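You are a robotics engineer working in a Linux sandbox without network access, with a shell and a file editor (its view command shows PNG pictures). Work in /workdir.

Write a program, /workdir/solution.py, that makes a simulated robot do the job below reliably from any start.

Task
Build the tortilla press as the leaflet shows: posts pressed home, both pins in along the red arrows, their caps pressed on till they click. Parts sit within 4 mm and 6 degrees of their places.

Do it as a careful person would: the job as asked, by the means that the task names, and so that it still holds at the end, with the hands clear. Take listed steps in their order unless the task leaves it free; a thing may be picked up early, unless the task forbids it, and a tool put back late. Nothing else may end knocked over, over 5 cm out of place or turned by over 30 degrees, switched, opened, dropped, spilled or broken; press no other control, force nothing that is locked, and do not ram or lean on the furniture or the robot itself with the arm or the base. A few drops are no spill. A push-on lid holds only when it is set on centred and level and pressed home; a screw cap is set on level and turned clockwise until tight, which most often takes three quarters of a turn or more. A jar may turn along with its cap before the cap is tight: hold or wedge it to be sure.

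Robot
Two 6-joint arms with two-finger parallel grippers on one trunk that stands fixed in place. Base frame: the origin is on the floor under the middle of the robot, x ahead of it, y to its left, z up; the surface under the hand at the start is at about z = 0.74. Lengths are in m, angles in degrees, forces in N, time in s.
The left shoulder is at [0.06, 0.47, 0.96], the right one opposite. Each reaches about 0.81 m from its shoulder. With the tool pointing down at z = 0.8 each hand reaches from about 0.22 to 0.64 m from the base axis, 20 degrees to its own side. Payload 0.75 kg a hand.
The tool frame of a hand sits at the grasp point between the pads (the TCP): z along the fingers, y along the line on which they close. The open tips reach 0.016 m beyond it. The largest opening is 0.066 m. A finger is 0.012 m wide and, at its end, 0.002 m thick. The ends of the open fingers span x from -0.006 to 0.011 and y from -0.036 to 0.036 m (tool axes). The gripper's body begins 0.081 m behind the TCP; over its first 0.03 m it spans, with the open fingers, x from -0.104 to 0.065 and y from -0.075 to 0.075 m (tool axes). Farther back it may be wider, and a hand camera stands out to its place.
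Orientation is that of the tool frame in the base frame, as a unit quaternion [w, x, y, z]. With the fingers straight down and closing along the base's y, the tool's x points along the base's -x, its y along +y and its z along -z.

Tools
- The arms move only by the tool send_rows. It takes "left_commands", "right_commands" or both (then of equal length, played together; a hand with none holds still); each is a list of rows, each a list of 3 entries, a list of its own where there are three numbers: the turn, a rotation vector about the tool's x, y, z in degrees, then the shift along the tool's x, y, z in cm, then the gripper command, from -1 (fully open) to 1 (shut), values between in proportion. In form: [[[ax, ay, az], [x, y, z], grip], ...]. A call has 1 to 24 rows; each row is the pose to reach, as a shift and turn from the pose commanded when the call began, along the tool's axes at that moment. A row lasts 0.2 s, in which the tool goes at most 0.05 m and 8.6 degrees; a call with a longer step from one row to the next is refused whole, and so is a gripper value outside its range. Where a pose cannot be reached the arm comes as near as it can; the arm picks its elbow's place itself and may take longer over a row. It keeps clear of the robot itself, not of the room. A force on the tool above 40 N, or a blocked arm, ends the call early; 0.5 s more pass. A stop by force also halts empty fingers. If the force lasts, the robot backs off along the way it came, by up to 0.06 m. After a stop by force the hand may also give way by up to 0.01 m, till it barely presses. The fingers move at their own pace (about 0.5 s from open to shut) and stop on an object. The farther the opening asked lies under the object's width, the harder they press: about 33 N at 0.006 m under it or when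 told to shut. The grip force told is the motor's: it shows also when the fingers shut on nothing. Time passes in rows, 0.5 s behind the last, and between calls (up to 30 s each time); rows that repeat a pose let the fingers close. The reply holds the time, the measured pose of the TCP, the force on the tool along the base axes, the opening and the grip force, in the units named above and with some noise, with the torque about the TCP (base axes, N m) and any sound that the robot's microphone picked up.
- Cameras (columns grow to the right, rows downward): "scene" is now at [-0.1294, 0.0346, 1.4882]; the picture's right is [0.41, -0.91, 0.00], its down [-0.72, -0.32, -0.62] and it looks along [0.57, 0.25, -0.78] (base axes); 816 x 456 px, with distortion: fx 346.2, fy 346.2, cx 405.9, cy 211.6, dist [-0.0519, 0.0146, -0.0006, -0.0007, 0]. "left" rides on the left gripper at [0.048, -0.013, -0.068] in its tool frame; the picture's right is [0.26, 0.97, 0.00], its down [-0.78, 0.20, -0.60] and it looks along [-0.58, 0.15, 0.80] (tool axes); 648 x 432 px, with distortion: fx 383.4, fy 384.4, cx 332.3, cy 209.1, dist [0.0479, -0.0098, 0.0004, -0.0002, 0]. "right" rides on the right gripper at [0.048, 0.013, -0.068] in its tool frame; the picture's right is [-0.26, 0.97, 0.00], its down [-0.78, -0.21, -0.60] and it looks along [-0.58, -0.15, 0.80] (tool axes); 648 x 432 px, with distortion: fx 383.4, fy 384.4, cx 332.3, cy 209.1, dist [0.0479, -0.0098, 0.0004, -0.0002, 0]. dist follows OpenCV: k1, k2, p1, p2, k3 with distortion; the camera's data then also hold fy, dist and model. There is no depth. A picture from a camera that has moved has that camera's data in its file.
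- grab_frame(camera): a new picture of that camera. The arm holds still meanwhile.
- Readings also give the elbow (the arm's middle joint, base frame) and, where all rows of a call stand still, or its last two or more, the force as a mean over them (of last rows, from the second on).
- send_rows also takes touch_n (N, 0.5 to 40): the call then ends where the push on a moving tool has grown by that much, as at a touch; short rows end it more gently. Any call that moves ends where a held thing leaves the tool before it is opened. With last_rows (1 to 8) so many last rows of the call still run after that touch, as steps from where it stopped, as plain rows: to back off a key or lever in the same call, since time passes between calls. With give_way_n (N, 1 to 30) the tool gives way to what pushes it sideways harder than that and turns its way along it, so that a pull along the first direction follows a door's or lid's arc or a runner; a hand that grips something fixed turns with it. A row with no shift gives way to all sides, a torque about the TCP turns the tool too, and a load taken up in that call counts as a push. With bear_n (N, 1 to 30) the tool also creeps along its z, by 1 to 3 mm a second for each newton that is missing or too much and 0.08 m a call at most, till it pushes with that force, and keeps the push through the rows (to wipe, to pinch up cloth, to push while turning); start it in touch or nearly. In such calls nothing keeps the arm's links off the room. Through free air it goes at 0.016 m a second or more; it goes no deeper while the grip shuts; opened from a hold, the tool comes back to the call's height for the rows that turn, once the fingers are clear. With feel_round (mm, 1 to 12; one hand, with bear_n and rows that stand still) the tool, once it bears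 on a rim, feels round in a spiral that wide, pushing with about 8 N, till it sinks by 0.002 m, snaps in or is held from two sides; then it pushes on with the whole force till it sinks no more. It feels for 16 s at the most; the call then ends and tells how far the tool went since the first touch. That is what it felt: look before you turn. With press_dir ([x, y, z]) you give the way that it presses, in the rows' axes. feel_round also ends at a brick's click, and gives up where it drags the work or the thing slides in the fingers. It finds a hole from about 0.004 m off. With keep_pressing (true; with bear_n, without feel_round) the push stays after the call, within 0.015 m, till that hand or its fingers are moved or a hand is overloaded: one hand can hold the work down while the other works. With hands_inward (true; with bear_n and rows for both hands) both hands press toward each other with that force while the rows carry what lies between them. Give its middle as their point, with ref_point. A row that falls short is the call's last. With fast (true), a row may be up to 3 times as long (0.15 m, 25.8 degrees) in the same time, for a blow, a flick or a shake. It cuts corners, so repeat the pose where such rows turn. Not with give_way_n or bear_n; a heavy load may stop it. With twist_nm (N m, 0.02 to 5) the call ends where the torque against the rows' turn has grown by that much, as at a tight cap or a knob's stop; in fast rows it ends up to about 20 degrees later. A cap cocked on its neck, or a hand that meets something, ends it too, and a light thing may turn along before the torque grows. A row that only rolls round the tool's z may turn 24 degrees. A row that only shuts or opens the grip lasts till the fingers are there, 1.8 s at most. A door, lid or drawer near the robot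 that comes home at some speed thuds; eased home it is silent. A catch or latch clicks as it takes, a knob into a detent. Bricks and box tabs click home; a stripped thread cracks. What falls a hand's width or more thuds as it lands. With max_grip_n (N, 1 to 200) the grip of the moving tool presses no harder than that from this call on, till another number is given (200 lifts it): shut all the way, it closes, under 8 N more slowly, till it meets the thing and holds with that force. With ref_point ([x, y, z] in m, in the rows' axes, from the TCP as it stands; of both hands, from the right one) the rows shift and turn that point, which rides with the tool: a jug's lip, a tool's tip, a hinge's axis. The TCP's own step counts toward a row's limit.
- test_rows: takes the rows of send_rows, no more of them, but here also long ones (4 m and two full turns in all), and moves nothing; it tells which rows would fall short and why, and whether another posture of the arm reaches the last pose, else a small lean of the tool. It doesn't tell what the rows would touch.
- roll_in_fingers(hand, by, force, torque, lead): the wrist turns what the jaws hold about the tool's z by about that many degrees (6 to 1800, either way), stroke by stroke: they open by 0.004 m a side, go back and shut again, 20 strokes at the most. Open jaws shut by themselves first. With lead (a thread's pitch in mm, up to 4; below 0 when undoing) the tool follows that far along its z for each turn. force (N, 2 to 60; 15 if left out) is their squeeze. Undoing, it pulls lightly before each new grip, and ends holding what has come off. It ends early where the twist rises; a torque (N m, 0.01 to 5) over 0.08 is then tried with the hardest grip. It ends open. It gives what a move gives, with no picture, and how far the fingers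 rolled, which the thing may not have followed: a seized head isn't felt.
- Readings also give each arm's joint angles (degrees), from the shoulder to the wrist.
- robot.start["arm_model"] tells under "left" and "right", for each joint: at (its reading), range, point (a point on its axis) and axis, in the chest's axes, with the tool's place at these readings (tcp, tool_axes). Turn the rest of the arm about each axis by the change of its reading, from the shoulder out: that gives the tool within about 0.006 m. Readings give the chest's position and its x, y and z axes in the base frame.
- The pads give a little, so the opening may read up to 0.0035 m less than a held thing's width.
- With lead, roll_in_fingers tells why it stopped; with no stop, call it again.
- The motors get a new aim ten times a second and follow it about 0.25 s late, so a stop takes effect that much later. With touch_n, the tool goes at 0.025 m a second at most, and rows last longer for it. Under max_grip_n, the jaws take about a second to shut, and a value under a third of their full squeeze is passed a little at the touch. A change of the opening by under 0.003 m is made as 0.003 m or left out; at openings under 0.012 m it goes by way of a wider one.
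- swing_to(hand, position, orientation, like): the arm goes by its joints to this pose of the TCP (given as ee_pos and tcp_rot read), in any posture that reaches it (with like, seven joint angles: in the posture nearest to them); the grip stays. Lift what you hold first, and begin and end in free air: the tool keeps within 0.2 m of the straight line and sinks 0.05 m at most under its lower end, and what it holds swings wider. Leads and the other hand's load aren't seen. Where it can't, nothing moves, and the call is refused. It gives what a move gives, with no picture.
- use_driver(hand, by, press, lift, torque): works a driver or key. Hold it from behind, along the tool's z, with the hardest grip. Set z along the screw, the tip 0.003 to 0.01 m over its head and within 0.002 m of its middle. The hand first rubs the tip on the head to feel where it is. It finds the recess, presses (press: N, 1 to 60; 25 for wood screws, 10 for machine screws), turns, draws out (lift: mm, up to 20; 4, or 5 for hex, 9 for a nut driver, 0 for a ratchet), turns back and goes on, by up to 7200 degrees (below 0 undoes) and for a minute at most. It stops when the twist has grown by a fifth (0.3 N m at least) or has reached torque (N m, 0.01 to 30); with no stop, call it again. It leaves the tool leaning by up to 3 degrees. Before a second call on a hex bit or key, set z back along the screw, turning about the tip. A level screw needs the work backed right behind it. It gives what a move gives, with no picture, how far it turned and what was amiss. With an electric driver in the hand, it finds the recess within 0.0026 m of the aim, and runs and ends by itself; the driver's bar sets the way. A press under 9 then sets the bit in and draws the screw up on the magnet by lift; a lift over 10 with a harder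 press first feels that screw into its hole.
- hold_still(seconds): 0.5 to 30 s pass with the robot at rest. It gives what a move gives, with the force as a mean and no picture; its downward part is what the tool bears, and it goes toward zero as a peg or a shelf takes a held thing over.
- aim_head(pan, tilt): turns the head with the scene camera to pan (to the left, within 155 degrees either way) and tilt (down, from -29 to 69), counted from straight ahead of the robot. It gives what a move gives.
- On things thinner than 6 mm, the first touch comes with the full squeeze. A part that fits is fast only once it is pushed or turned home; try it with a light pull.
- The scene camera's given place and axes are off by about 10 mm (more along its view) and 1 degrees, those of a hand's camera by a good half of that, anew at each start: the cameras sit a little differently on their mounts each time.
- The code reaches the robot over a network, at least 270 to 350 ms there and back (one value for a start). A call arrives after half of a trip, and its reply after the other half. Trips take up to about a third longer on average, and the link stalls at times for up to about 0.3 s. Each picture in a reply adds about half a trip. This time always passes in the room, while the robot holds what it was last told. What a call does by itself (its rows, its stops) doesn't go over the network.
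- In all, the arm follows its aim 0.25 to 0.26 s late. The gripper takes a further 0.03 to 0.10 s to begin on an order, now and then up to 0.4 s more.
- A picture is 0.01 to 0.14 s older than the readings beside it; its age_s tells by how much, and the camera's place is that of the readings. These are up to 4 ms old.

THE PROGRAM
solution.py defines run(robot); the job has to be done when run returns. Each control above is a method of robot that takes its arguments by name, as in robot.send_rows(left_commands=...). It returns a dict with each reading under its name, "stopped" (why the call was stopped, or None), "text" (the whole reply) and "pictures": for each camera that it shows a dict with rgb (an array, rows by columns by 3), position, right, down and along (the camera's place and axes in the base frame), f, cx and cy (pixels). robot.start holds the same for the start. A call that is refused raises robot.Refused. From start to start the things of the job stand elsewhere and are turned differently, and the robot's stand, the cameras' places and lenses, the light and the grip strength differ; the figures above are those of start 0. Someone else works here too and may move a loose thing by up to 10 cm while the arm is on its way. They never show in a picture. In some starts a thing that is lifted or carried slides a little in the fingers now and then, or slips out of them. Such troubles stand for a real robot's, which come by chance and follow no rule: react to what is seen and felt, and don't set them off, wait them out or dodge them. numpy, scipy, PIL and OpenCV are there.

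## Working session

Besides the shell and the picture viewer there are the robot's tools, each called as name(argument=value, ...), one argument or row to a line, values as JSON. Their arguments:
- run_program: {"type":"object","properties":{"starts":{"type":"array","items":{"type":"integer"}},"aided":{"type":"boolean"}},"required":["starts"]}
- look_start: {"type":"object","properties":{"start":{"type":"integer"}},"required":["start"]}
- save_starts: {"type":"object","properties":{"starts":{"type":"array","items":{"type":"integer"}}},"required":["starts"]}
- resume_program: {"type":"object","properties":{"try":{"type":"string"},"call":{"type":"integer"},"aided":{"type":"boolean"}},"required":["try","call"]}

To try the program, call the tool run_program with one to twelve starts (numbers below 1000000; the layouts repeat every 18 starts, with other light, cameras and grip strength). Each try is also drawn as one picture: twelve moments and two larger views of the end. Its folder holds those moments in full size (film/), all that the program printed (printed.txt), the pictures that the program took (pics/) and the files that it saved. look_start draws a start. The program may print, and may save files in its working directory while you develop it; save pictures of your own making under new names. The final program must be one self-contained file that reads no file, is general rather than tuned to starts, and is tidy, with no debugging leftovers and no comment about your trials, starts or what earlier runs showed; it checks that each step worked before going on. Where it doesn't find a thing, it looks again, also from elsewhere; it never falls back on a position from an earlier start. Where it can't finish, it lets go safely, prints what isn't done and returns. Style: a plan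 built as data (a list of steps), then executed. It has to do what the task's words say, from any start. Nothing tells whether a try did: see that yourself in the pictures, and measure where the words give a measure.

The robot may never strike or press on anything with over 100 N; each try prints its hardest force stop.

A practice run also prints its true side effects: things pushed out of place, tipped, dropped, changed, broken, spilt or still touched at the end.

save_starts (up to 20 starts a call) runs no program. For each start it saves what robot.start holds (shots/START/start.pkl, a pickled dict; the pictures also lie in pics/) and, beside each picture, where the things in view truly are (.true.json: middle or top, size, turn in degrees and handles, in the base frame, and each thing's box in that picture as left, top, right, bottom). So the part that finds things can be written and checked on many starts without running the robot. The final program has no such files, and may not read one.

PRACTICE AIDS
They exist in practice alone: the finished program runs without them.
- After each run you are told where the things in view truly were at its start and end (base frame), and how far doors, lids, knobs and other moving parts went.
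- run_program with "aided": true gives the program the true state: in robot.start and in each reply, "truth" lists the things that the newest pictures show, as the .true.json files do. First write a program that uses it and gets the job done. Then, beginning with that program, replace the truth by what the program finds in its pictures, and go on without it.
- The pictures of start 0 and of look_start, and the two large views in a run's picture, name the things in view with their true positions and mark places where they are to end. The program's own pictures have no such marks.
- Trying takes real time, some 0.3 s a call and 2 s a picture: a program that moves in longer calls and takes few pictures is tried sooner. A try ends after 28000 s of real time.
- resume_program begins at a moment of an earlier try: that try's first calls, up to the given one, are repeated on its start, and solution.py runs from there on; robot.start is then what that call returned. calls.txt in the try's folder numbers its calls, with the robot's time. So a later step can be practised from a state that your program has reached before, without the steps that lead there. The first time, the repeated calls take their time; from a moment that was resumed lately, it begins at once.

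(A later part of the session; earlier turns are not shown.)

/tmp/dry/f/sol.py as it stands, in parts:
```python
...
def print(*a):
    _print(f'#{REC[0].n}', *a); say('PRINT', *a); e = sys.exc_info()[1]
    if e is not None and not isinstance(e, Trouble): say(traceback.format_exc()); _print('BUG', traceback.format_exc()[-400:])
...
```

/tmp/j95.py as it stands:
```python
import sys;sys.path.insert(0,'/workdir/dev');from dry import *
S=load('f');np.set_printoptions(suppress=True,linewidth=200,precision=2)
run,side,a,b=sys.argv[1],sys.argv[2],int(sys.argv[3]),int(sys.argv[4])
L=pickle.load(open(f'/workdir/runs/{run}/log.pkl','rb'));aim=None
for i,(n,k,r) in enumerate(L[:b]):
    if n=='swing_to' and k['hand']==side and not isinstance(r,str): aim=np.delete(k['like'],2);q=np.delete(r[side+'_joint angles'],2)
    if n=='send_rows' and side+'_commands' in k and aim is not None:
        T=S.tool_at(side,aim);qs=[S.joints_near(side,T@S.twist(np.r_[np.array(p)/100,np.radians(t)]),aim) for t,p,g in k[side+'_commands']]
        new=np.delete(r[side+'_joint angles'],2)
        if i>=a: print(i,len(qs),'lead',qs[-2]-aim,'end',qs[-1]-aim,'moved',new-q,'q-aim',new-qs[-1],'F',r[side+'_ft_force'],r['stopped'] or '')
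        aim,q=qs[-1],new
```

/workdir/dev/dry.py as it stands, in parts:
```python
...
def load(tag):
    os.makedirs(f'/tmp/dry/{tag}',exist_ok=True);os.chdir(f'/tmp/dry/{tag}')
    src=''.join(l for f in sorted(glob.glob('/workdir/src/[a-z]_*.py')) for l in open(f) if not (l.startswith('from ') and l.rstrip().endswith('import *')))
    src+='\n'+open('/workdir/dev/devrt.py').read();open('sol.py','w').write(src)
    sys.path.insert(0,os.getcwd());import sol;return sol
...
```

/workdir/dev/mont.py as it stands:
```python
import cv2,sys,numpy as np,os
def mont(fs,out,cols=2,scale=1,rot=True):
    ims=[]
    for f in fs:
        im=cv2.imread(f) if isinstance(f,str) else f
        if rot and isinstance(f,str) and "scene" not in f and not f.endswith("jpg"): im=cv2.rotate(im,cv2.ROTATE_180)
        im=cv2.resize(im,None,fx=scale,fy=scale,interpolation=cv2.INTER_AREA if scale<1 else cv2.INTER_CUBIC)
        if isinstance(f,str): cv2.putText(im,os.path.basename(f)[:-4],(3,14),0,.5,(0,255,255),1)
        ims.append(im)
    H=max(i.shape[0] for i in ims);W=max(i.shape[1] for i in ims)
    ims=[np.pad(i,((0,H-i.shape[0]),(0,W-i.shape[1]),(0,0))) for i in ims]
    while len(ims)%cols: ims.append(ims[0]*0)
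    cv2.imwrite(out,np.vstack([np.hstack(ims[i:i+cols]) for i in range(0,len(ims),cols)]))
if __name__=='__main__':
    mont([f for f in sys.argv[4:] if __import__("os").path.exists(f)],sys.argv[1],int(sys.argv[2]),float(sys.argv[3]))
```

View /tmp/m.png

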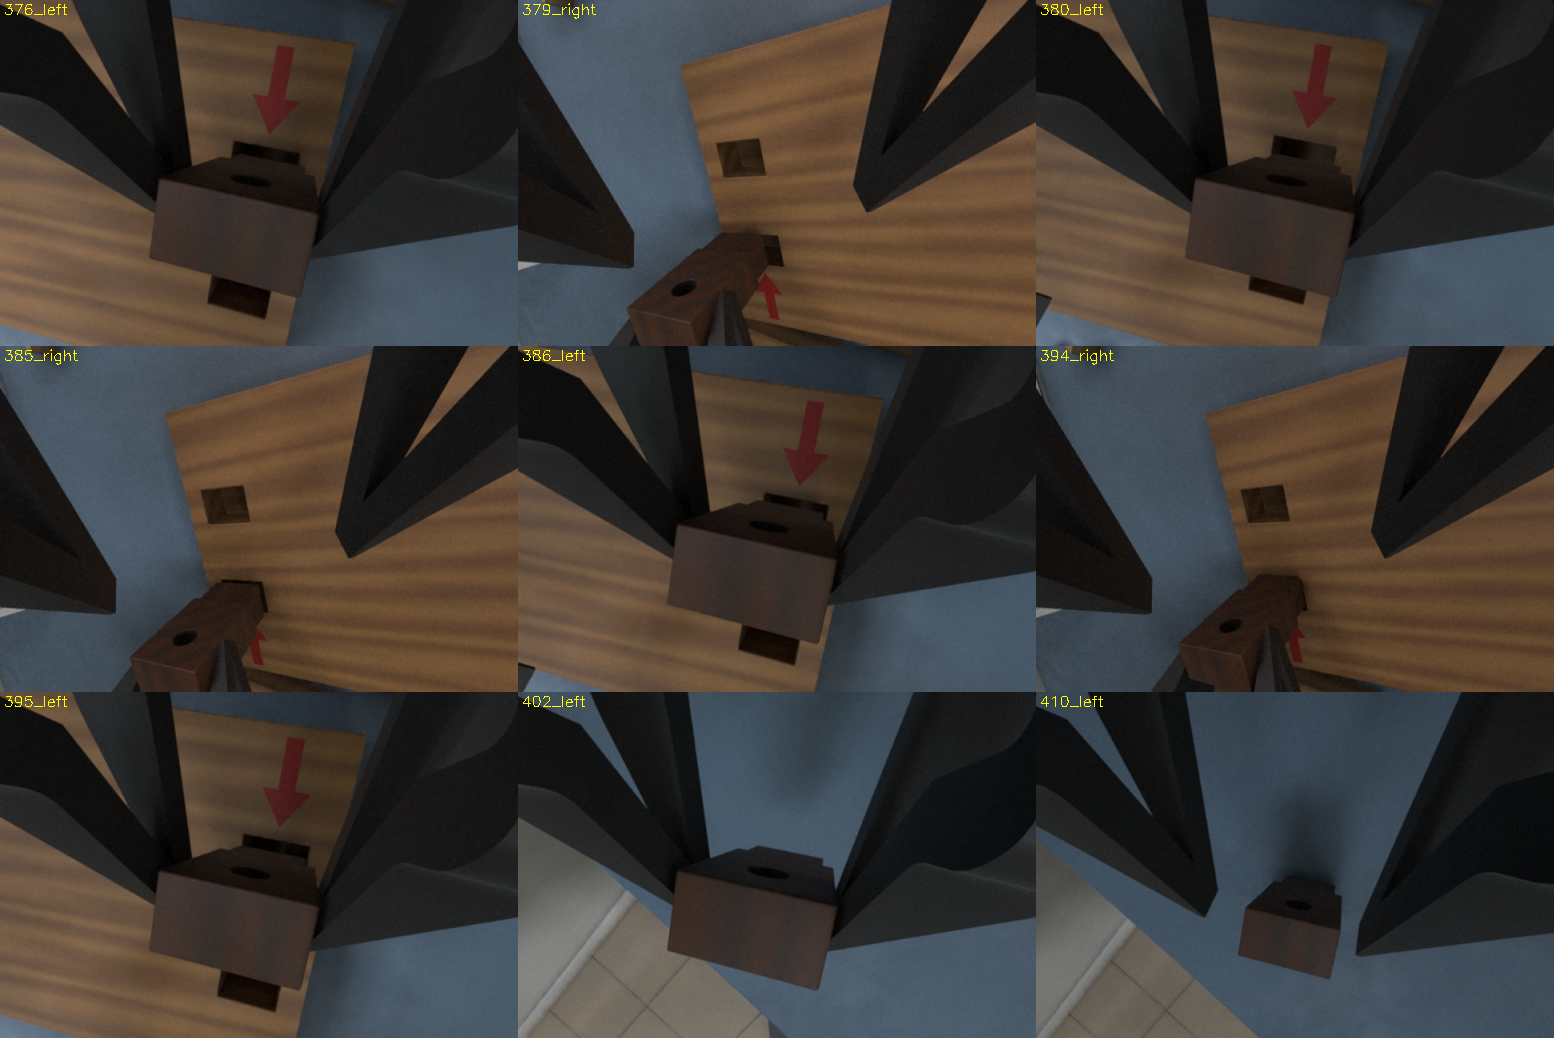

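```bash
cd /workdir && P=runs/024_start119/pics; python3 dev/mont.py /tmp/m.png 2 .9 $P/412_scene.png $P/415_left.png $P/420_left.png $P/430_left.png; cat src/d_see.py | sed -n 1,290p
```

```text
from c_arms import *

# ---------------------------------------------------------------- fitting shapes to pictures

# Hues (red over blue, green over both) of each material, counted from the table's, with their spread.
HUES = np.array([[0.92, 0.03], [0.78, 0.05], [0.66, -0.07], [1.25, -0.35], [0.25, 0], [0.27, 0]], np.float32)
SPREAD = np.array([[0.33, 0.13], [0.33, 0.13], [0.30, 0.13], [0.50, 0.25], [0.35, 0.15], [0.28, 0.15]], np.float32)
UNSEEN = 0.35


class Picture:
    """One camera frame: its lens, and its brightness and two hues at several scales."""

    def __init__(self, data, table=None):
        self.rgb = np.asarray(data['rgb'], np.float32)
        self.size = np.array(self.rgb.shape[1::-1])
        self.focal = np.array([data['f'], data.get('fy', data['f'])])
        self.centre = np.array([data['cx'], data['cy']])
        self.dist = np.array(data.get('dist', np.zeros(5)), float)
        u, _, v = np.linalg.svd(np.array([data['right'], data['down'], data['along']]).T)
        self.told = pose(u @ v, data['position'])
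        self.hidden = np.zeros(self.rgb.shape[:2], np.uint8)
        self.floor = 0.06 * float(np.percentile(self.rgb[::4, ::4], 80)) + 2
        self._maps, self.fits, self.camera, self.colours = {}, {}, None, None
        self.table = np.zeros(3, np.float32)
        tones = self.tones(cv2.GaussianBlur(self.rgb, (0, 0), 2)[::4, ::4])
        bluest = np.median(tones[tones[..., 1] < np.percentile(tones[..., 1], 10) + 0.03], 0)
        bluest[1] = min(bluest[1], -0.2)
        self.table = bluest if table is None or bluest[1] < table[1] + 0.06 else table

    def tones(self, rgb):
        r, g, b = np.moveaxis(np.log(rgb + self.floor), -1, 0)
        return np.stack([(r + g + b) / 3, r - b, g - (r + b) / 2], -1) - self.table

    def map(self, blur):
        if blur not in self._maps:
            self._maps[blur] = cv2.GaussianBlur(self.tones(cv2.GaussianBlur(self.rgb, (0, 0), 0.7)), (0, 0), blur)
        return self._maps[blur]

    def project(self, points):
        xy = points[..., :2] / np.maximum(points[..., 2:], 0.004)
        k1, k2, p1, p2 = self.dist[:4]
        r2 = np.minimum(np.sum(xy * xy, -1), 2.5)
        x, y = np.clip(xy[..., 0], -2, 2), np.clip(xy[..., 1], -2, 2)
        skew = np.stack([2 * p1 * x * y + p2 * (r2 + 2 * x * x), p1 * (r2 + 2 * y * y) + 2 * p2 * x * y], -1)
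        return (xy * (1 + k1 * r2 + k2 * r2 * r2)[..., None] + skew) * self.focal + self.centre

    def index(self, uv):
        """Flat pixel indices, and whether each is in plain view."""
        u, v = np.rint(uv[..., 0]).astype(int), np.rint(uv[..., 1]).astype(int)
        w, h = self.size
        flat = np.clip(v, 0, h - 1) * w + np.clip(u, 0, w - 1)
        return flat, (u > 1) & (v > 1) & (u < w - 2) & (v < h - 2) & (self.hidden.ravel()[flat] == 0)

    def paint(self, canvas, corners, value, grow=3):
        """Fills what a convex body, given by its corners in the camera's frame, covers."""
        if corners[:, 2].min() <= 0.005:
            a, b = np.triu_indices(len(corners), 1)
            corners = (corners[a] + np.linspace(0, 1, 30)[:, None, None] * (corners[b] - corners[a])).reshape(-1, 3)
        else:
            corners = np.linspace(corners, np.roll(corners, 1, 0), 6).reshape(-1, 3)
        corners = corners[corners[:, 2] > 0.005]
        if len(corners) > 3:
            hull = cv2.convexHull(np.rint(self.project(corners)).astype(np.int32))
            cv2.fillConvexPoly(canvas, hull, value)
            cv2.polylines(canvas, [hull], True, value, 2 * grow)


def blocked(points, solids, slack=0.0003):
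    """Which points (camera frame) lie behind one of the solids."""
    out = np.zeros(len(points), bool)
    for planes in solids:
        along = points @ planes[:, :3].T
        room = planes[:, 3] - slack
        with np.errstate(divide='ignore', invalid='ignore'):
            t = room / along
        enter = np.where(along < 0, t, 0).max(1)
        leave = np.where(along > 0, t, 1).min(1)
        out |= np.maximum(enter, 0) < np.minimum(leave, 1)
    return out


class Edges:
    """The edge points of a shape that a picture should show, with the shape at T in the camera's frame."""

    def __init__(self, picture, shape, T, screens=(), margin=0.0, pitch=3.0, pick=None):
        rows = shape.rows
        eye = inv(T)[:3, 3]
        sight = unit(eye - rows[:, :3])
        f1, f2 = np.sum(sight * rows[:, 6:9], 1), np.sum(sight * rows[:, 9:12], 1)
        kind = rows[:, 12]
        rim = (f1 > 0) != (f2 > 0)
        use = np.where(kind >= OPENING, f1 > 0.25, rim | ((kind == SHARP) & (np.minimum(f1, f2) > 0.1)))
        index = np.flatnonzero(use) if pick is None else pick
        points = move(T, rows[index, :3])
        uv = picture.project(points)
        step = (picture.project(move(T, rows[index, :3] + 0.01 * rows[index, 3:6])) - uv) * 100
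        length = norm(step, axis=1)
        if pick is None:
            keep = (points[:, 2] > 0.012) & (uv > -margin).all(1) & (uv < picture.size + margin).all(1)
            keep &= np.diff(np.floor(np.cumsum(np.minimum(length, pitch)) / pitch + 1e-6), prepend=0) > 0
            keep[keep] = ~blocked(points[keep], solids_at(shape.solids, T))
            keep[keep] = ~blocked(points[keep], screens, -0.0005)
            index, points, uv, step, length = index[keep], points[keep], uv[keep], step[keep], length[keep]
        rows = rows[index]
        self.index, self.uv, self.kind, self.stuff = index, uv, rows[:, 12].astype(int), rows[:, 13].astype(int)
        self.rim = rim[index] & (self.kind < OPENING)
        self.length, self.scale = np.maximum(length, pitch), picture.focal[0] / np.maximum(1000 * points[:, 2], 12)
        outward = np.where((self.kind >= OPENING)[:, None], rows[:, 9:12], rows[:, 6:9] + rows[:, 9:12])
        normal = unit(step[:, ::-1] * (1, -1))
        away = picture.project(move(T, rows[:, :3] + 1e-5 * outward)) - uv
        self.normal = normal * np.where(np.sum(normal * away, 1) < 0, -1, 1)[:, None]
        steps = [X, Y, Z] + [np.cross(axis, rows[:, :3]) for axis in (X, Y, Z)]
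        self.jacobian = np.stack([(picture.project(move(T, rows[:, :3] + 1e-6 * s)) - uv) * 1e6 for s in steps], -1)
        self.across = np.einsum('nk,nkj->nj', self.normal, self.jacobian)
        self.behind = 2 * move(T, rows[:, :3] + 0.001 * unit(outward))
        # An outline may look a little wide or narrow; that of a mirroring steel shaft much more so.
        steel, along = self.stuff == STEEL, rows[:, 0] / SHAFT
        millimetres = np.c_[0.15 * (self.rim & ~steel), 0.5 * steel * along, 0.5 * steel * (1 - along)]
        self.swelling = self.scale[:, None] * millimetres

    def tell(self, sure, miss=0.0, size=np.zeros(3)):
        """The information that the points give on the pose, whatever the swelling, and which way their offsets pull.

        Close up, the shape's own errors count for more than the pixels."""
        w = sure * np.minimum(self.length, 12) / (3 + self.scale ** 3 * np.where(self.stuff == STEEL, 1.5, 0.4))
        J = np.c_[self.across, self.swelling]
        info, pull = J.T @ (J * w[:, None]), J.T @ (w * miss)
        by_size = info[:6, 6:] @ inv(info[6:, 6:] + np.eye(3))
        return info[:6, :6] - by_size @ info[6:, :6], pull[:6] - by_size @ (pull[6:] - size)


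def likeness(tones, stuff):
    d = np.sum(((tones[..., 1:] - HUES[stuff]) / SPREAD[stuff]) ** 2, -1)
    return 1 / (1 + (d / 2) ** 2)


def evidence(inner, outer, edges):
    """How much the tones on the two sides look like each edge: 0 to 1."""
    d = outer - inner
    light = np.where(edges.kind == OPENING, np.maximum(d[..., 0], 0), np.where(edges.kind == MARK, 0, d[..., 0]))
    hue = np.where(edges.kind == OPENING, 0, np.where(edges.kind == MARK, 3 * np.maximum(d[..., 2], 0) ** 2,
                                                      d[..., 1] ** 2 + 2 * d[..., 2] ** 2))
    contrast = light * light + 2 * hue
    own = np.where((edges.kind == OPENING)[:, None], outer, inner)
    return contrast / (contrast + 0.08) * (0.15 + 0.85 * likeness(own, edges.stuff))


def agreement(picture, edges, uv, reach):
    """Evidence for each edge point when it lies at uv, looked for within the reach in pixels."""
    tones = picture.map(max(0.5, reach / 2)).reshape(-1, 3)
    a, seen_a = picture.index(uv - reach * edges.normal)
    b, seen_b = picture.index(uv + reach * edges.normal)
    return np.where(seen_a & seen_b, evidence(tones[a], tones[b], edges), UNSEEN)


def root(cov):
    w, v = np.linalg.eigh(cov)
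    return v * np.sqrt(np.maximum(w, 1e-16))


def search(picture, shape, T, cov, screens, rng):
    """Annealed search within the given uncertainty; returns a few likely poses."""
    L = root(cov)
    edges = Edges(picture, shape, T, screens)
    if len(edges.uv) < 6:
        edges = Edges(picture, shape, T, screens, 60)
    if len(edges.uv) < 6:
        return [T]
    wander = float(np.sqrt(np.mean(np.sum((edges.jacobian @ L) ** 2, (1, 2)))))
    if wander < 1.0:
        return [T]
    extent = float(np.sqrt(np.sum(np.var(edges.uv, 0))))
    stages = [r for r in (10, 6, 3.5, 2) if r <= max(2, min(1.2 * wander, extent / 5))]
    z = np.zeros((1, 6))
    for stage, reach in enumerate(stages):
        edges = Edges(picture, shape, T @ twist(L @ z[0]), screens, 2 * wander if stage == 0 else 30)
        if len(edges.uv) > 170:
            odds = np.where(edges.kind >= OPENING, 2.5, 1.0)
            pick = np.sort(rng.choice(edges.index, 170, False, odds / odds.sum()))
            edges = Edges(picture, shape, T @ twist(L @ z[0]), screens, pick=pick)
        if len(edges.uv) < 6:
            break
        across = edges.across @ L
        stride = root(inv(across.T @ across / len(across) / reach ** 2 + 2 * np.eye(6)))
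        points = shape.rows[edges.index, :3]

        def merit(z):
            uv = picture.project(move(T @ twist(z @ L.T), points).astype(np.float32))
            worth = min(len(points), 100) * 0.9
            return worth * agreement(picture, edges, uv, reach).mean(1) - 0.5 * np.sum(z * z, 1)

        if stage == 0:
            count = int(np.clip(150 * (wander / reach) ** 2, 150, 2500))
            z = np.vstack([z, 1.15 * rng.standard_normal((count, 6))])
        score = merit(z)
        keep = 10 if stage == 0 else 4
        chosen = []
        for i in np.argsort(-score)[:300]:
            if all(np.sqrt(np.mean((across @ (z[i] - z[j])) ** 2)) > 0.7 * reach for j in chosen):
                chosen.append(i)
                if len(chosen) == keep:
                    break
        z, score = z[chosen], score[chosen]
        for scale in (1.0, 0.7, 0.5, 0.4, 0.3):
            tries = z[:, None] + scale * rng.standard_normal((len(z), 24, 6)) @ stride.T * 0.6
            scores = merit(tries.reshape(-1, 6)).reshape(len(z), -1)
            weights = np.exp(np.minimum(scores - scores.max(1, keepdims=True), 0) / 1.5)
            mean = np.einsum('ct,ctj->cj', weights / weights.sum(1, keepdims=True), tries)
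            tries = np.concatenate([tries, mean[:, None], z[:, None]], 1)
            scores = np.c_[scores, merit(mean), score]
            z, score = tries[np.arange(len(z)), scores.argmax(1)], scores.max(1)
        order = np.argsort(-score)
        z, score = z[order], score[order]
    return [T @ twist(L @ v) for v in z[:2]]


def measure(picture, edges, reach):
    """Offset of the nearest fitting edge along each point's normal, its evidence, and whether it is in view."""
    offsets = np.arange(-reach - 2, reach + 2.01, 0.5)
    tangent = edges.normal[:, ::-1] * (1, -1)
    line = edges.uv[:, None] + offsets[:, None] * edges.normal[:, None]
    rgb = 0
    for side in (-1.5, 0, 1.5):
        at = (line + side * tangent[:, None]).astype(np.float32)
        rgb = rgb + cv2.remap(picture.rgb, at, None, cv2.INTER_LINEAR, borderMode=cv2.BORDER_REPLICATE) / 3
    rgb = cv2.GaussianBlur(rgb, (5, 1), 1.0)
    tones = picture.tones(rgb).transpose(1, 0, 2)
    strength = evidence(tones[:-8], tones[8:], edges).T
    slope = norm(rgb[:, 5:-3] - rgb[:, 3:-5], axis=2)
    offsets = offsets[4:-4]
    peak = np.zeros(slope.shape, bool)
    peak[:, 1:-1] = (slope[:, 1:-1] >= slope[:, :-2]) & (slope[:, 1:-1] > slope[:, 2:])
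    nearness = np.exp(-0.5 * (offsets / (0.7 * reach)) ** 2)
    worth = peak * strength * np.sqrt(slope / (slope.max(1, keepdims=True) + 1e-6)) * nearness
    i, k = np.arange(len(slope)), np.clip(worth.argmax(1), 1, len(offsets) - 2)
    a, b, c = slope[i, k - 1], slope[i, k], slope[i, k + 1]
    found = offsets[k] + 0.5 * np.clip(0.5 * (a - c) / np.minimum(a - 2 * b + c, -1e-6), -0.5, 0.5)
    seen = picture.index(edges.uv - 2 * edges.normal)[1] & picture.index(edges.uv + 2 * edges.normal)[1]
    return found, strength[i, k] * peak[i, k] * seen, seen


class Fit:
    """A shape's pose in a picture, refined on its edges, with what the picture tells about it.

    It has the length of the edges in view (seen), the share of them that are found, how far the pose is from the prior
    one (surprise), and a merit that weighs all that."""

    def __init__(self, picture, shape, T, prior, cov, screens):
        self.T, self.info, self.pull = T, np.zeros((6, 6)), np.zeros(6)
        self.seen, self.share, self.surprise, self.merit = 0, 0.0, 0.0, -np.inf
        precision, size = np.eye(9), np.zeros(3)
        precision[:6, :6] = inv(cov + 1e-13 * np.eye(6))
        for reach, soft in ((4, 2.0), (3, 1.2), (2.5, 0.8), (2.5, 0.7)):
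            edges = Edges(picture, shape, self.T, screens)
            if len(edges.uv) < 6:
                return
            edges.uv += (edges.swelling @ size)[:, None] * edges.normal
            found, strength, seen = measure(picture, edges, reach)
            J, off = np.c_[edges.across, edges.swelling], np.r_[twist_of(inv(prior) @ self.T), size]
            miss, slack = found, np.hypot(1, 0.2 * edges.scale)
            for _ in range(4):
                sure = np.clip(1.6 * strength - 0.25, 0, 1) / (1 + (miss / soft / slack) ** 2) ** 2
                w = sure * np.minimum(edges.length, 12) / 3 / slack ** 2
                step = np.linalg.solve(J.T @ (J * w[:, None]) + precision, J.T @ (w * found) - precision @ off)
                miss = found - J @ step
            self.T, size = self.T @ twist(step[:6]), size + step[6:]
        self.info, self.pull = edges.tell(sure, miss, size)
        self.tally(shape, edges, seen, np.clip(2.5 * strength - 0.25, 0, 1) / (1 + (miss / 1.3 / slack) ** 4))
        off = twist_of(inv(prior) @ self.T)
        self.surprise = float(off @ precision[:6, :6] @ off)
        self.merit = 0.6 * (self.share * max(self.seen, 1) - 0.4 * self.seen) - 0.5 * (self.surprise + size @ size)

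    def tally(self, shape, edges, seen, good):
        """Sums up the edges; those with the shape itself behind them are faint and count for less."""
        plain = edges.rim & ~blocked(edges.behind, solids_at(shape.solids, self.T))
        count = seen * np.where(plain | (edges.kind >= OPENING), 1, 0.4) * edges.length / 3
        self.seen = float(count.sum())
        self.share = float(count @ good) / max(self.seen, 1)


def locate(picture, shape, T, cov, screens, rng):
    """The best fit of a shape that is expected at T in the camera's frame, with that covariance."""
    return max((Fit(picture, shape, start, T, cov, screens) for start in search(picture, shape, T, cov, screens, rng)),
               key=lambda fit: fit.merit)
```

View /tmp/m.png

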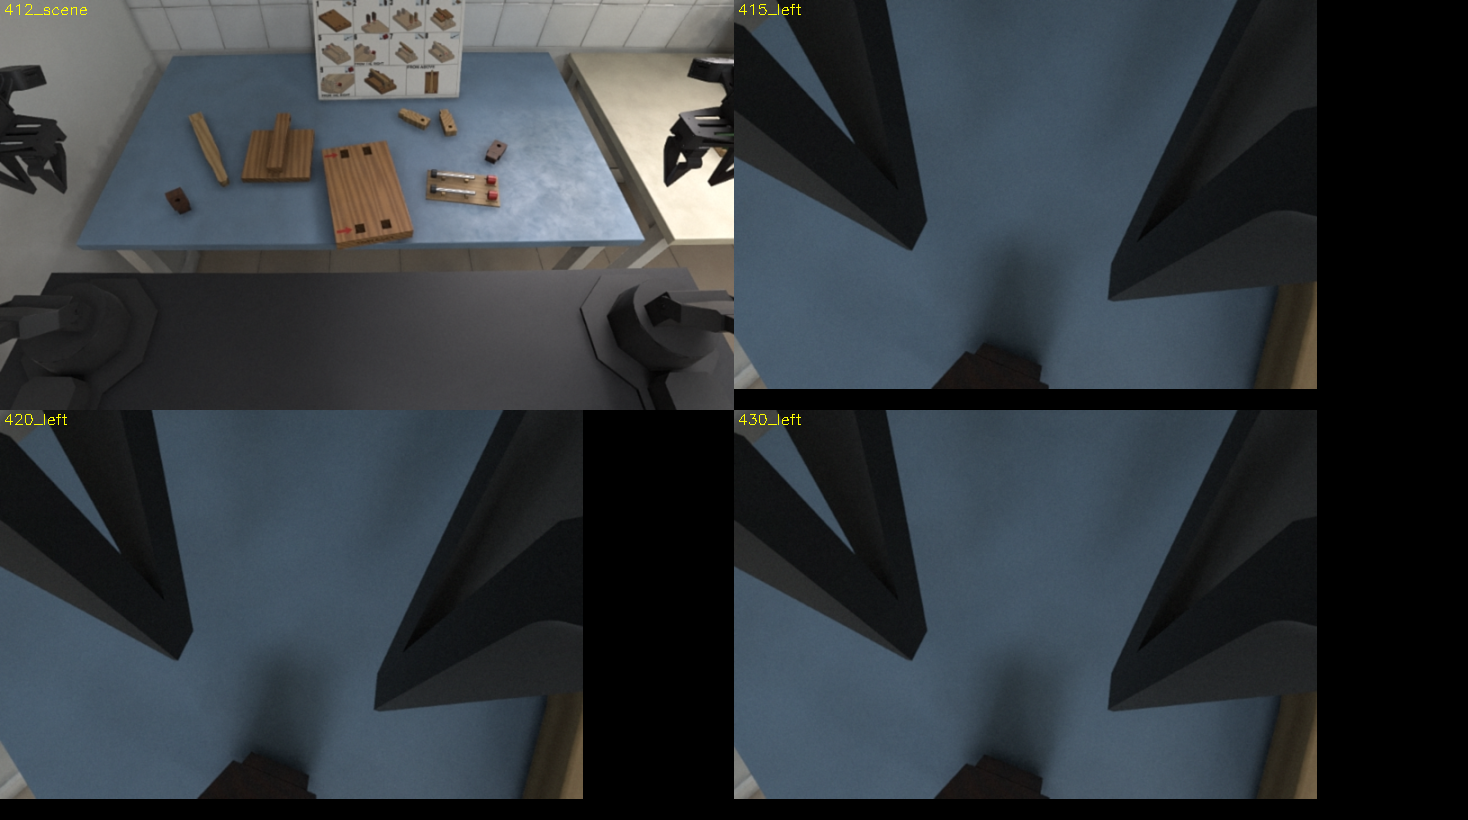

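```bash
cd /workdir && cat dev/caps.py; python3 dev/caps.py 025 020 | cut -c1-230; grep -n "lever cap" runs/025_start111/log.txt | head -3; n=$(grep "======== 11" runs/025_start111/log.txt | cut -c2-5); dev/lg 025_start111 $n 900 'picks|route|unseen|scene|True seen|> confirm|take_view' | grep -A30 "advance (0.002)" | head -50
```

```text
import sys,glob,re
for batch in sys.argv[1:]:
    for f in sorted(glob.glob(f'/workdir/runs/{batch}_*/log.txt')):
        step=None;out={}
        for l in open(f):
            m=re.search(r'======== \d+ (.*?)  t=',l)
            if m: step=m.group(1);brisk=0;snap=False
            if step and 'cap' in step:
                if 'press_briskly' in l: brisk+=1
                if 'heard' in l and 'snap' in l: snap=True
                m=re.search(r'< push \[(.*?)\] (\w+) p \[(.*?)\] F \[(.*?)\].*\| .* F \[(.*?)\]',l)
                if m:
                    import numpy as np
                    n=lambda s:np.linalg.norm(np.array(s.replace(',',' ').split(),float))
                    if n(m.group(1))>5: out.setdefault(step,[m.group(3).split()[0]]).append(f"{'b' if brisk else ''}{n(m.group(1)):.0f}:{n(m.group(4)):.0f}{'*' if snap else ''}")
        print(f.split('/')[-2],*[f'| x={float(v[0]):.0f} '+' '.join(v[1:][-5:] if len(v)>5 else v[1:][-2:]) for k,v in out.items()])
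025_start101 | x=540 14:17 20:23 26:23 32:26 b32:33* | x=325 8:11 14:18*
025_start108 | x=291 20:24 26:29* | x=514 14:16 20:21*
025_start111 | x=294 14:15 20:25* | x=518 14:21 20:24 26:28 32:28 b32:36
025_start119 | x=527 20:19 26:24 32:27 b32:31 b32:33* | x=306 14:18 20:23*
025_start126 | x=268 20:19 26:29* | x=490 8:8 14:15*
025_start95 | x=474 8:8 14:14* | x=259 14:16 20:22*
020_start77 | x=475 20:23 26:28* | x=265 8:11 14:15 20:25 26:28 32:29*
020_start79 | x=484 8:9 14:15* | x=272 14:14 20:22*
020_start81 | x=283 20:24 26:29* | x=502 8:12 14:17*
020_start82 | x=527 14:17 20:22* | x=306 14:14 20:20*
020_start83 | x=542 8:11 14:19* | x=330 14:16 20:22*
020_start88 | x=306 8:10 15:15* | x=500 14:14 20:20 26:24 32:27 b32:31*
020_start89 | x=475 8:10 14:18 20:25 26:29 33:32* | x=264 8:7 14:15 20:22 26:29 32:30*
020_start90 | x=271 20:25 26:32* | x=492 14:14 20:22*
020_start92 | x=470 20:22 26:29* | x=261 14:17 20:24*
020_start93 | x=294 20:23 26:27* | x=514 8:10 14:14*
020_start96 | x=503 14:16 20:19* | x=290 14:17 20:23*
020_start98 | x=516 14:17 20:20* | x=300 20:23 26:27*
1254:#582  ======== 11 lever cap  t=1044.1 cpu=106
#648 < advance (0.002) met 6.1 out 2.9 aside 0.6 deg 0.1 [2.9 -0.1 -0.6 0. -0. 0.1] left p [517.6 42. 828.3] F [-3.0, 6.2, 0.0] op 0.021 
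#649 < push [0. 8. 0.] left p [518.2 41.4 828.9] F [1.7, 8.6, -2.2] op 0.021 | [-0. -8. -0.] right p [516.5 -80.5 835.5] F [1.6, -9.4, -2.8] op 0.0206 
#650 < push [0. 14. 0.] left p [517.4 41.3 828.5] F [-4.2, 20.3, -0.7] op 0.021 | [-0. -14. -0.] right p [515.8 -81. 834.9] F [0.2, -17.5, -1.3] op 0.0206 
#651 < push [0. 20. 0.] left p [517.8 41.2 828.9] F [-0.9, 23.9, -2.4] op 0.021 | [-0. -20. -0.] right p [515.9 -81.2 835.1] F [-5.5, -25.1, -1.2] op 0.0206 
#652 < push [1. 26. 0.] left p [517.9 41. 829.] F [-2.1, 28.0, -4.2] op 0.021 | [-1. -26. -0.] right p [516.2 -81.4 835.3] F [-1.2, -25.8, -2.0] op 0.0206 
#653 < push [1. 32. 0.] left p [518.1 40.9 829.2] F [2.1, 27.4, -5.5] op 0.021 | [-1. -32. -0.] right p [516.1 -81.7 835.3] F [1.4, -27.9, -3.9] op 0.0206 
#654 < push [0. 0. 0.] left p [517.9 40.9 829.] F [-2.1, 0.7, -2.9] op 0.021 | [0. 0. 0.] right p [516. -80.1 835.3] F [-1.0, -1.0, -1.9] op 0.0206 
#654 > press_briskly ((left cap 2 cap[41. -112. 87.]) (right pin 1 pin[-39. -112. 87.]))
#656 < push [1. 32. 0.] left p [515.8 42.2 830.] F [-6.9, 35.0, -5.4] op 0.021 | [-1. -32. -0.] right p [515.3 -79.6 836.3] F [-0.4, -29.5, -3.4] op 0.0206 
#657 TEXT heard: snap
#657 < push [0. 0. 0.] left p [514.7 41.5 829.2] F [7.6, -8.5, -5.6] op 0.021 | [0. 0. 0.] right p [514.5 -78.5 836.] F [10.3, 7.2, -5.2] op 0.0206 
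#657 > let_go left base
#658 < push [0. 0. 0.] left p [514.5 41.4 829.2] F [5.6, -4.7, -5.1] op 0.021 
#658 > back_off left 0.031
#661 > let_go right base
#662 < push [0. 0. 0.] right p [514.7 -80.3 835.6] F [-0.1, 1.0, -1.1] op 0.0206 
#662 > back_off right 0.0306
#665 ======== 12 look the press over t=1199.0 cpu=121
#665 > take_stock
#676 PRINT The press is built.
#676 END 1225.0 cpu=125
```

```bash
cd /workdir && python3 /tmp/j95.py 025_start111 left 648 658;  python3 /tmp/j95.py 025_start111 right 648 658; python3 - <<'E'
import pickle
L=pickle.load(open('/workdir/runs/025_start111/log.pkl','rb'))
for i in range(649,658): print(i,L[i][2]['time'],len(L[i][1].get('left_commands',[])),L[i][2]['left_ft_torque'],L[i][2]['right_ft_torque'])
print(L[653][2]['text'])
print(L[656][2]['text'])
print(L[656][1])
E
grep -l "38. *[-0-9. ]*\] \(left\|right\) p.*|" runs/*/log.txt | head
```

```text
648 4 lead [ 0.59  1.45 -0.11  0.47 -0.47 -0.6 ] end [ 0.44  0.21 -0.44  0.39 -0.2  -0.37] moved [ 0.3  0.2 -0.1  0.7 -0.2 -0.2] q-aim [-0.26  1.77  0.25 -0.41 -0.31  0.48] F [-3.0, 6.2, 0.0] 
649 6 lead [ 1.14 -0.24 -0.14 -0.42  0.27  0.36] end [ 1.14 -0.24 -0.14 -0.42  0.27  0.36] moved [ 0.1  0.   0.   0.5  0.  -0.2] q-aim [-1.3   2.01  0.38  0.51 -0.58 -0.08] F [1.7, 8.6, -2.2] 
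650 6 lead [ 1.15 -0.08 -0.31 -0.06  0.19 -0.05] end [ 1.15 -0.08 -0.31 -0.06  0.19 -0.05] moved [-0.1 -0.1 -0.1 -0.6 -0.1  0.7] q-aim [-2.55  1.99  0.6  -0.04 -0.87  0.67] F [-4.2, 20.3, -0.7] 
651 6 lead [ 1.07 -0.17 -0.28 -0.41  0.07  0.56] end [ 1.07 -0.17 -0.28 -0.41  0.07  0.56] moved [ 0.   0.1  0.   0.1  0.  -0.2] q-aim [-3.62  2.26  0.88  0.47 -0.94 -0.09] F [-0.9, 23.9, -2.4] 
652 6 lead [ 1.11 -0.09 -0.22  0.03  0.31 -0.29] end [ 1.11 -0.09 -0.22  0.03  0.31 -0.29] moved [ 0.   0.  -0.1 -0.1  0.   0. ] q-aim [-4.73  2.34  0.99  0.35 -1.25  0.2 ] F [-2.1, 28.0, -4.2] 
653 6 lead [ 1.1  -0.11 -0.23 -0.07  0.26 -0.1 ] end [ 1.1  -0.11 -0.23 -0.07  0.26 -0.1 ] moved [ 0.   0.   0.   0.   0.  -0.2] q-aim [-5.82  2.45  1.22  0.42 -1.51  0.11] F [2.1, 27.4, -5.5] 
654 6 lead [-5.82  0.74  0.93  0.65 -1.23 -0.06] end [-5.82  0.74  0.93  0.65 -1.23 -0.06] moved [0. 0. 0. 0. 0. 0.] q-aim [-0.    1.71  0.29 -0.23 -0.27  0.17] F [-2.1, 0.7, -2.9] 
655 4 lead [-0.89 -1.69  1.44 -0.44  0.91 -0.39] end [-0.74 -0.44  1.11 -0.49  0.73 -0.16] moved [-0.7 -0.6  1.1 -0.6  0.5 -0.3] q-aim [ 0.04  1.55  0.28 -0.34 -0.5   0.03] F [1.0, -1.4, -1.6] 
656 4 lead [ 6.58 -0.26 -2.04 -0.01  0.59 -0.07] end [ 6.58 -0.26 -2.04 -0.01  0.59 -0.07] moved [ 0.7  0.1 -0.5  0.2 -0.5  0.3] q-aim [-5.84  1.91  1.82 -0.12 -1.59  0.4 ] F [-6.9, 35.0, -5.4] 
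657 6 lead [-5.89  0.21  1.59  0.1  -1.33  0.25] end [-5.89  0.21  1.59  0.1  -1.33  0.25] moved [ 0.2  0.   0.2  0.4 -0.1 -0.3] q-aim [ 0.25  1.7   0.43  0.17 -0.36 -0.15] F [7.6, -8.5, -5.6] 
649 6 lead [ 1.12 -0.27 -0.   -0.08  0.02 -0.01] end [ 1.12 -0.27 -0.   -0.08  0.02 -0.01] moved [0.  0.  0.2 0.5 0.  0. ] q-aim [-1.56  1.81  0.32 -0.25  0.38  0.06] F [1.6, -9.4, -2.8] 
650 6 lead [ 1.08 -0.1  -0.16  0.02 -0.24  0.2 ] end [ 1.08 -0.1  -0.16  0.02 -0.24  0.2 ] moved [ 0.  -0.1  0.  -0.4 -0.1  0.4] q-aim [-2.65  1.81  0.48 -0.67  0.52  0.25] F [0.2, -17.5, -1.3] 
651 6 lead [ 1.05 -0.1  -0.17 -0.04 -0.27  0.35] end [ 1.05 -0.1  -0.17 -0.04 -0.27  0.35] moved [-0.1  0.   0.  -0.1  0.   0.2] q-aim [-3.8   1.91  0.65 -0.74  0.8   0.11] F [-5.5, -25.1, -1.2] 
652 6 lead [ 1.09 -0.1  -0.16  0.05 -0.22  0.13] end [ 1.09 -0.1  -0.16  0.05 -0.22  0.13] moved [0.  0.  0.  0.1 0.  0. ] q-aim [-4.89  2.01  0.81 -0.69  1.02 -0.03] F [-1.2, -25.8, -2.0] 
653 6 lead [ 1.1  -0.11 -0.13  0.1  -0.21 -0.02] end [ 1.1  -0.11 -0.13  0.1  -0.21 -0.02] moved [ 0.   0.   0.  -0.1 -0.1 -0.1] q-aim [-6.    2.12  0.94 -0.89  1.13 -0.11] F [1.4, -27.9, -3.9] 
654 6 lead [-6.08  0.54  0.7  -0.63  0.86  0.03] end [-6.08  0.54  0.7  -0.63  0.86  0.03] moved [ 0.1  0.  -0.2 -0.1  0.2  0.3] q-aim [ 0.19  1.58  0.04 -0.36  0.47  0.16] F [-1.0, -1.0, -1.9] 
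656 4 lead [ 6.22 -0.47 -0.88  0.67 -0.75  0.08] end [ 6.22 -0.47 -0.88  0.67 -0.75  0.08] moved [ 0.1  0.   0.   0.1 -0.1  0. ] q-aim [-5.93  2.05  0.93 -0.94  1.12  0.08] F [-0.4, -29.5, -3.4] 
657 6 lead [-5.99  0.42  0.74 -0.71  0.78  0.23] end [-5.99  0.42  0.74 -0.71  0.78  0.23] moved [ 0.2  0.   0.1  0.2  0.1 -0.2] q-aim [ 0.26  1.63  0.29 -0.03  0.44 -0.35] F [10.3, 7.2, -5.2] 
649 1167.9 6 [0.05, 0.07, 0.02] [0.0, -0.01, -0.1]
650 1170.0 6 [-0.16, 0.01, 0.13] [0.08, 0.0, -0.12]
651 1172.0 6 [0.04, 0.05, 0.25] [-0.09, 0.02, -0.16]
652 1174.1 6 [0.03, 0.06, 0.09] [-0.25, -0.03, -0.2]
653 1176.1 6 [0.32, 0.15, 0.32] [-0.11, 0.02, 0.08]
654 1178.1 6 [-0.09, 0.04, -0.02] [0.04, 0.04, 0.0]
655 1179.8 4 [0.15, 0.04, 0.1] [0.0, 0.09, -0.01]
656 1181.5 4 [-0.01, 0.05, -0.01] [0.01, -0.01, 0.0]
657 1183.5 6 [0.0, -0.03, 0.05] [0.02, 0.03, 0.21]
time: 1176.1
left_ee_pos: [0.4906, 0.0183, 0.8268]
left_tcp_rot: [-0.031, -0.306, 0.729, -0.611]
left_ft_force: [2.1, 27.4, -5.5]
left_mean force: [1.24, 27.28, -5.32]
left_ft_torque: [0.32, 0.15, 0.32]
left_opening: 0.021
left_finger_force: 32.9
left_joint angles: [36.5, 49.2, 0.0, 92.1, 131.4, 45.5, -35.3]
left_elbow: [0.2739, 0.3121, 1.1111]
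right_ee_pos: [0.5274, -0.0882, 0.8207]
right_tcp_rot: [-0.503, 0.628, -0.513, -0.299]
right_ft_force: [1.4, -27.9, -3.9]
right_mean force: [1.89, -27.85, -3.67]
right_ft_torque: [-0.11, 0.02, 0.08]
right_opening: 0.0206
right_finger_force: 32.9
right_joint angles: [23.9, 51.6, 0.0, 84.4, -79.7, -54.6, 26.0]
right_elbow: [0.3089, -0.36, 1.0999]
left joints allow a turn about the tool's z of: [140.0, -210.0]
right joints allow a turn about the tool's z of: [150.0, -200.0]
chest position: [0.0001, -0.0001, 0.9601]
chest axes: [[1.0, 0.0, -0.0001], [0.0, 1.0, 0.0], [0.0001, 0.0, 1.0]]
head pan, tilt: [0.0, 53.0]
time: 1181.5
left_ee_pos: [0.4884, 0.0198, 0.8276]
left_tcp_rot: [-0.032, -0.305, 0.732, -0.609]
left_ft_force: [-6.9, 35.0, -5.4]
left_mean force: [-7.35, 33.76, -4.44]
left_ft_torque: [-0.01, 0.05, -0.01]
left_opening: 0.021
left_finger_force: 33.7
left_joint angles: [36.5, 48.7, 0.0, 92.7, 131.0, 45.5, -35.3]
left_elbow: [0.2731, 0.3128, 1.1131]
right_ee_pos: [0.5266, -0.0861, 0.8218]
right_tcp_rot: [-0.502, 0.628, -0.512, -0.301]
right_ft_force: [-0.4, -29.5, -3.4]
right_mean force: [-0.27, -28.67, -3.6]
right_ft_torque: [0.01, -0.01, 0.0]
right_opening: 0.0206
right_finger_force: 33.2
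right_joint angles: [24.1, 51.6, 0.0, 84.2, -79.7, -54.5, 26.3]
right_elbow: [0.3081, -0.359, 1.0999]
left joints allow a turn about the tool's z of: [140.0, -210.0]
right joints allow a turn about the tool's z of: [150.0, -200.0]
chest position: [0.0001, -0.0001, 0.9601]
chest axes: [[1.0, 0.0, -0.0002], [0.0, 1.0, 0.0], [0.0002, 0.0, 1.0]]
head pan, tilt: [0.0, 53.0]
{'left_commands': [[[-0.23209071437822248, 3.4435170473806975, 1.357576210199426], [3.3455379779946, 0.17022316301744667, 1.5788766542033923], 1.0], [[-0.44027653577814946, 6.916108906523851, 2.6496989103020248], [6.799211665267481, 0.42445303844944604, 2.9729218625964506], 1.0], [[-0.44027653577814946, 6.916108906523851, 2.6496989103020248], [6.799211665267481, 0.42445303844944604, 2.9729218625964506], 1.0], [[-0.44027653577814946, 6.916108906523851, 2.6496989103020248], [6.799211665267481, 0.42445303844944604, 2.9729218625964506], 1.0]], 'right_commands': [[[-2.402533672929943, -1.8340322576790382, -1.2031175803522296], [-2.0614192009435817, 1.7109499325189015, 2.040298770547963], 1.0], [[-4.81584087751257, -3.6904190304086573, -2.3666556271068013], [-4.142272313376349, 3.563874432731484, 3.9569463938522924], 1.0], [[-4.81584087751257, -3.6904190304086573, -2.3666556271068013], [-4.142272313376349, 3.563874432731484, 3.9569463938522924], 1.0], [[-4.81584087751257, -3.6904190304086573, -2.3666556271068013], [-4.142272313376349, 3.563874432731484, 3.9569463938522924], 1.0]]}
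runs/013_start71/log.txt
runs/013_start72/log.txt
runs/013_start76/log.txt
runs/013_start78/log.txt
runs/013_start80/log.txt
```

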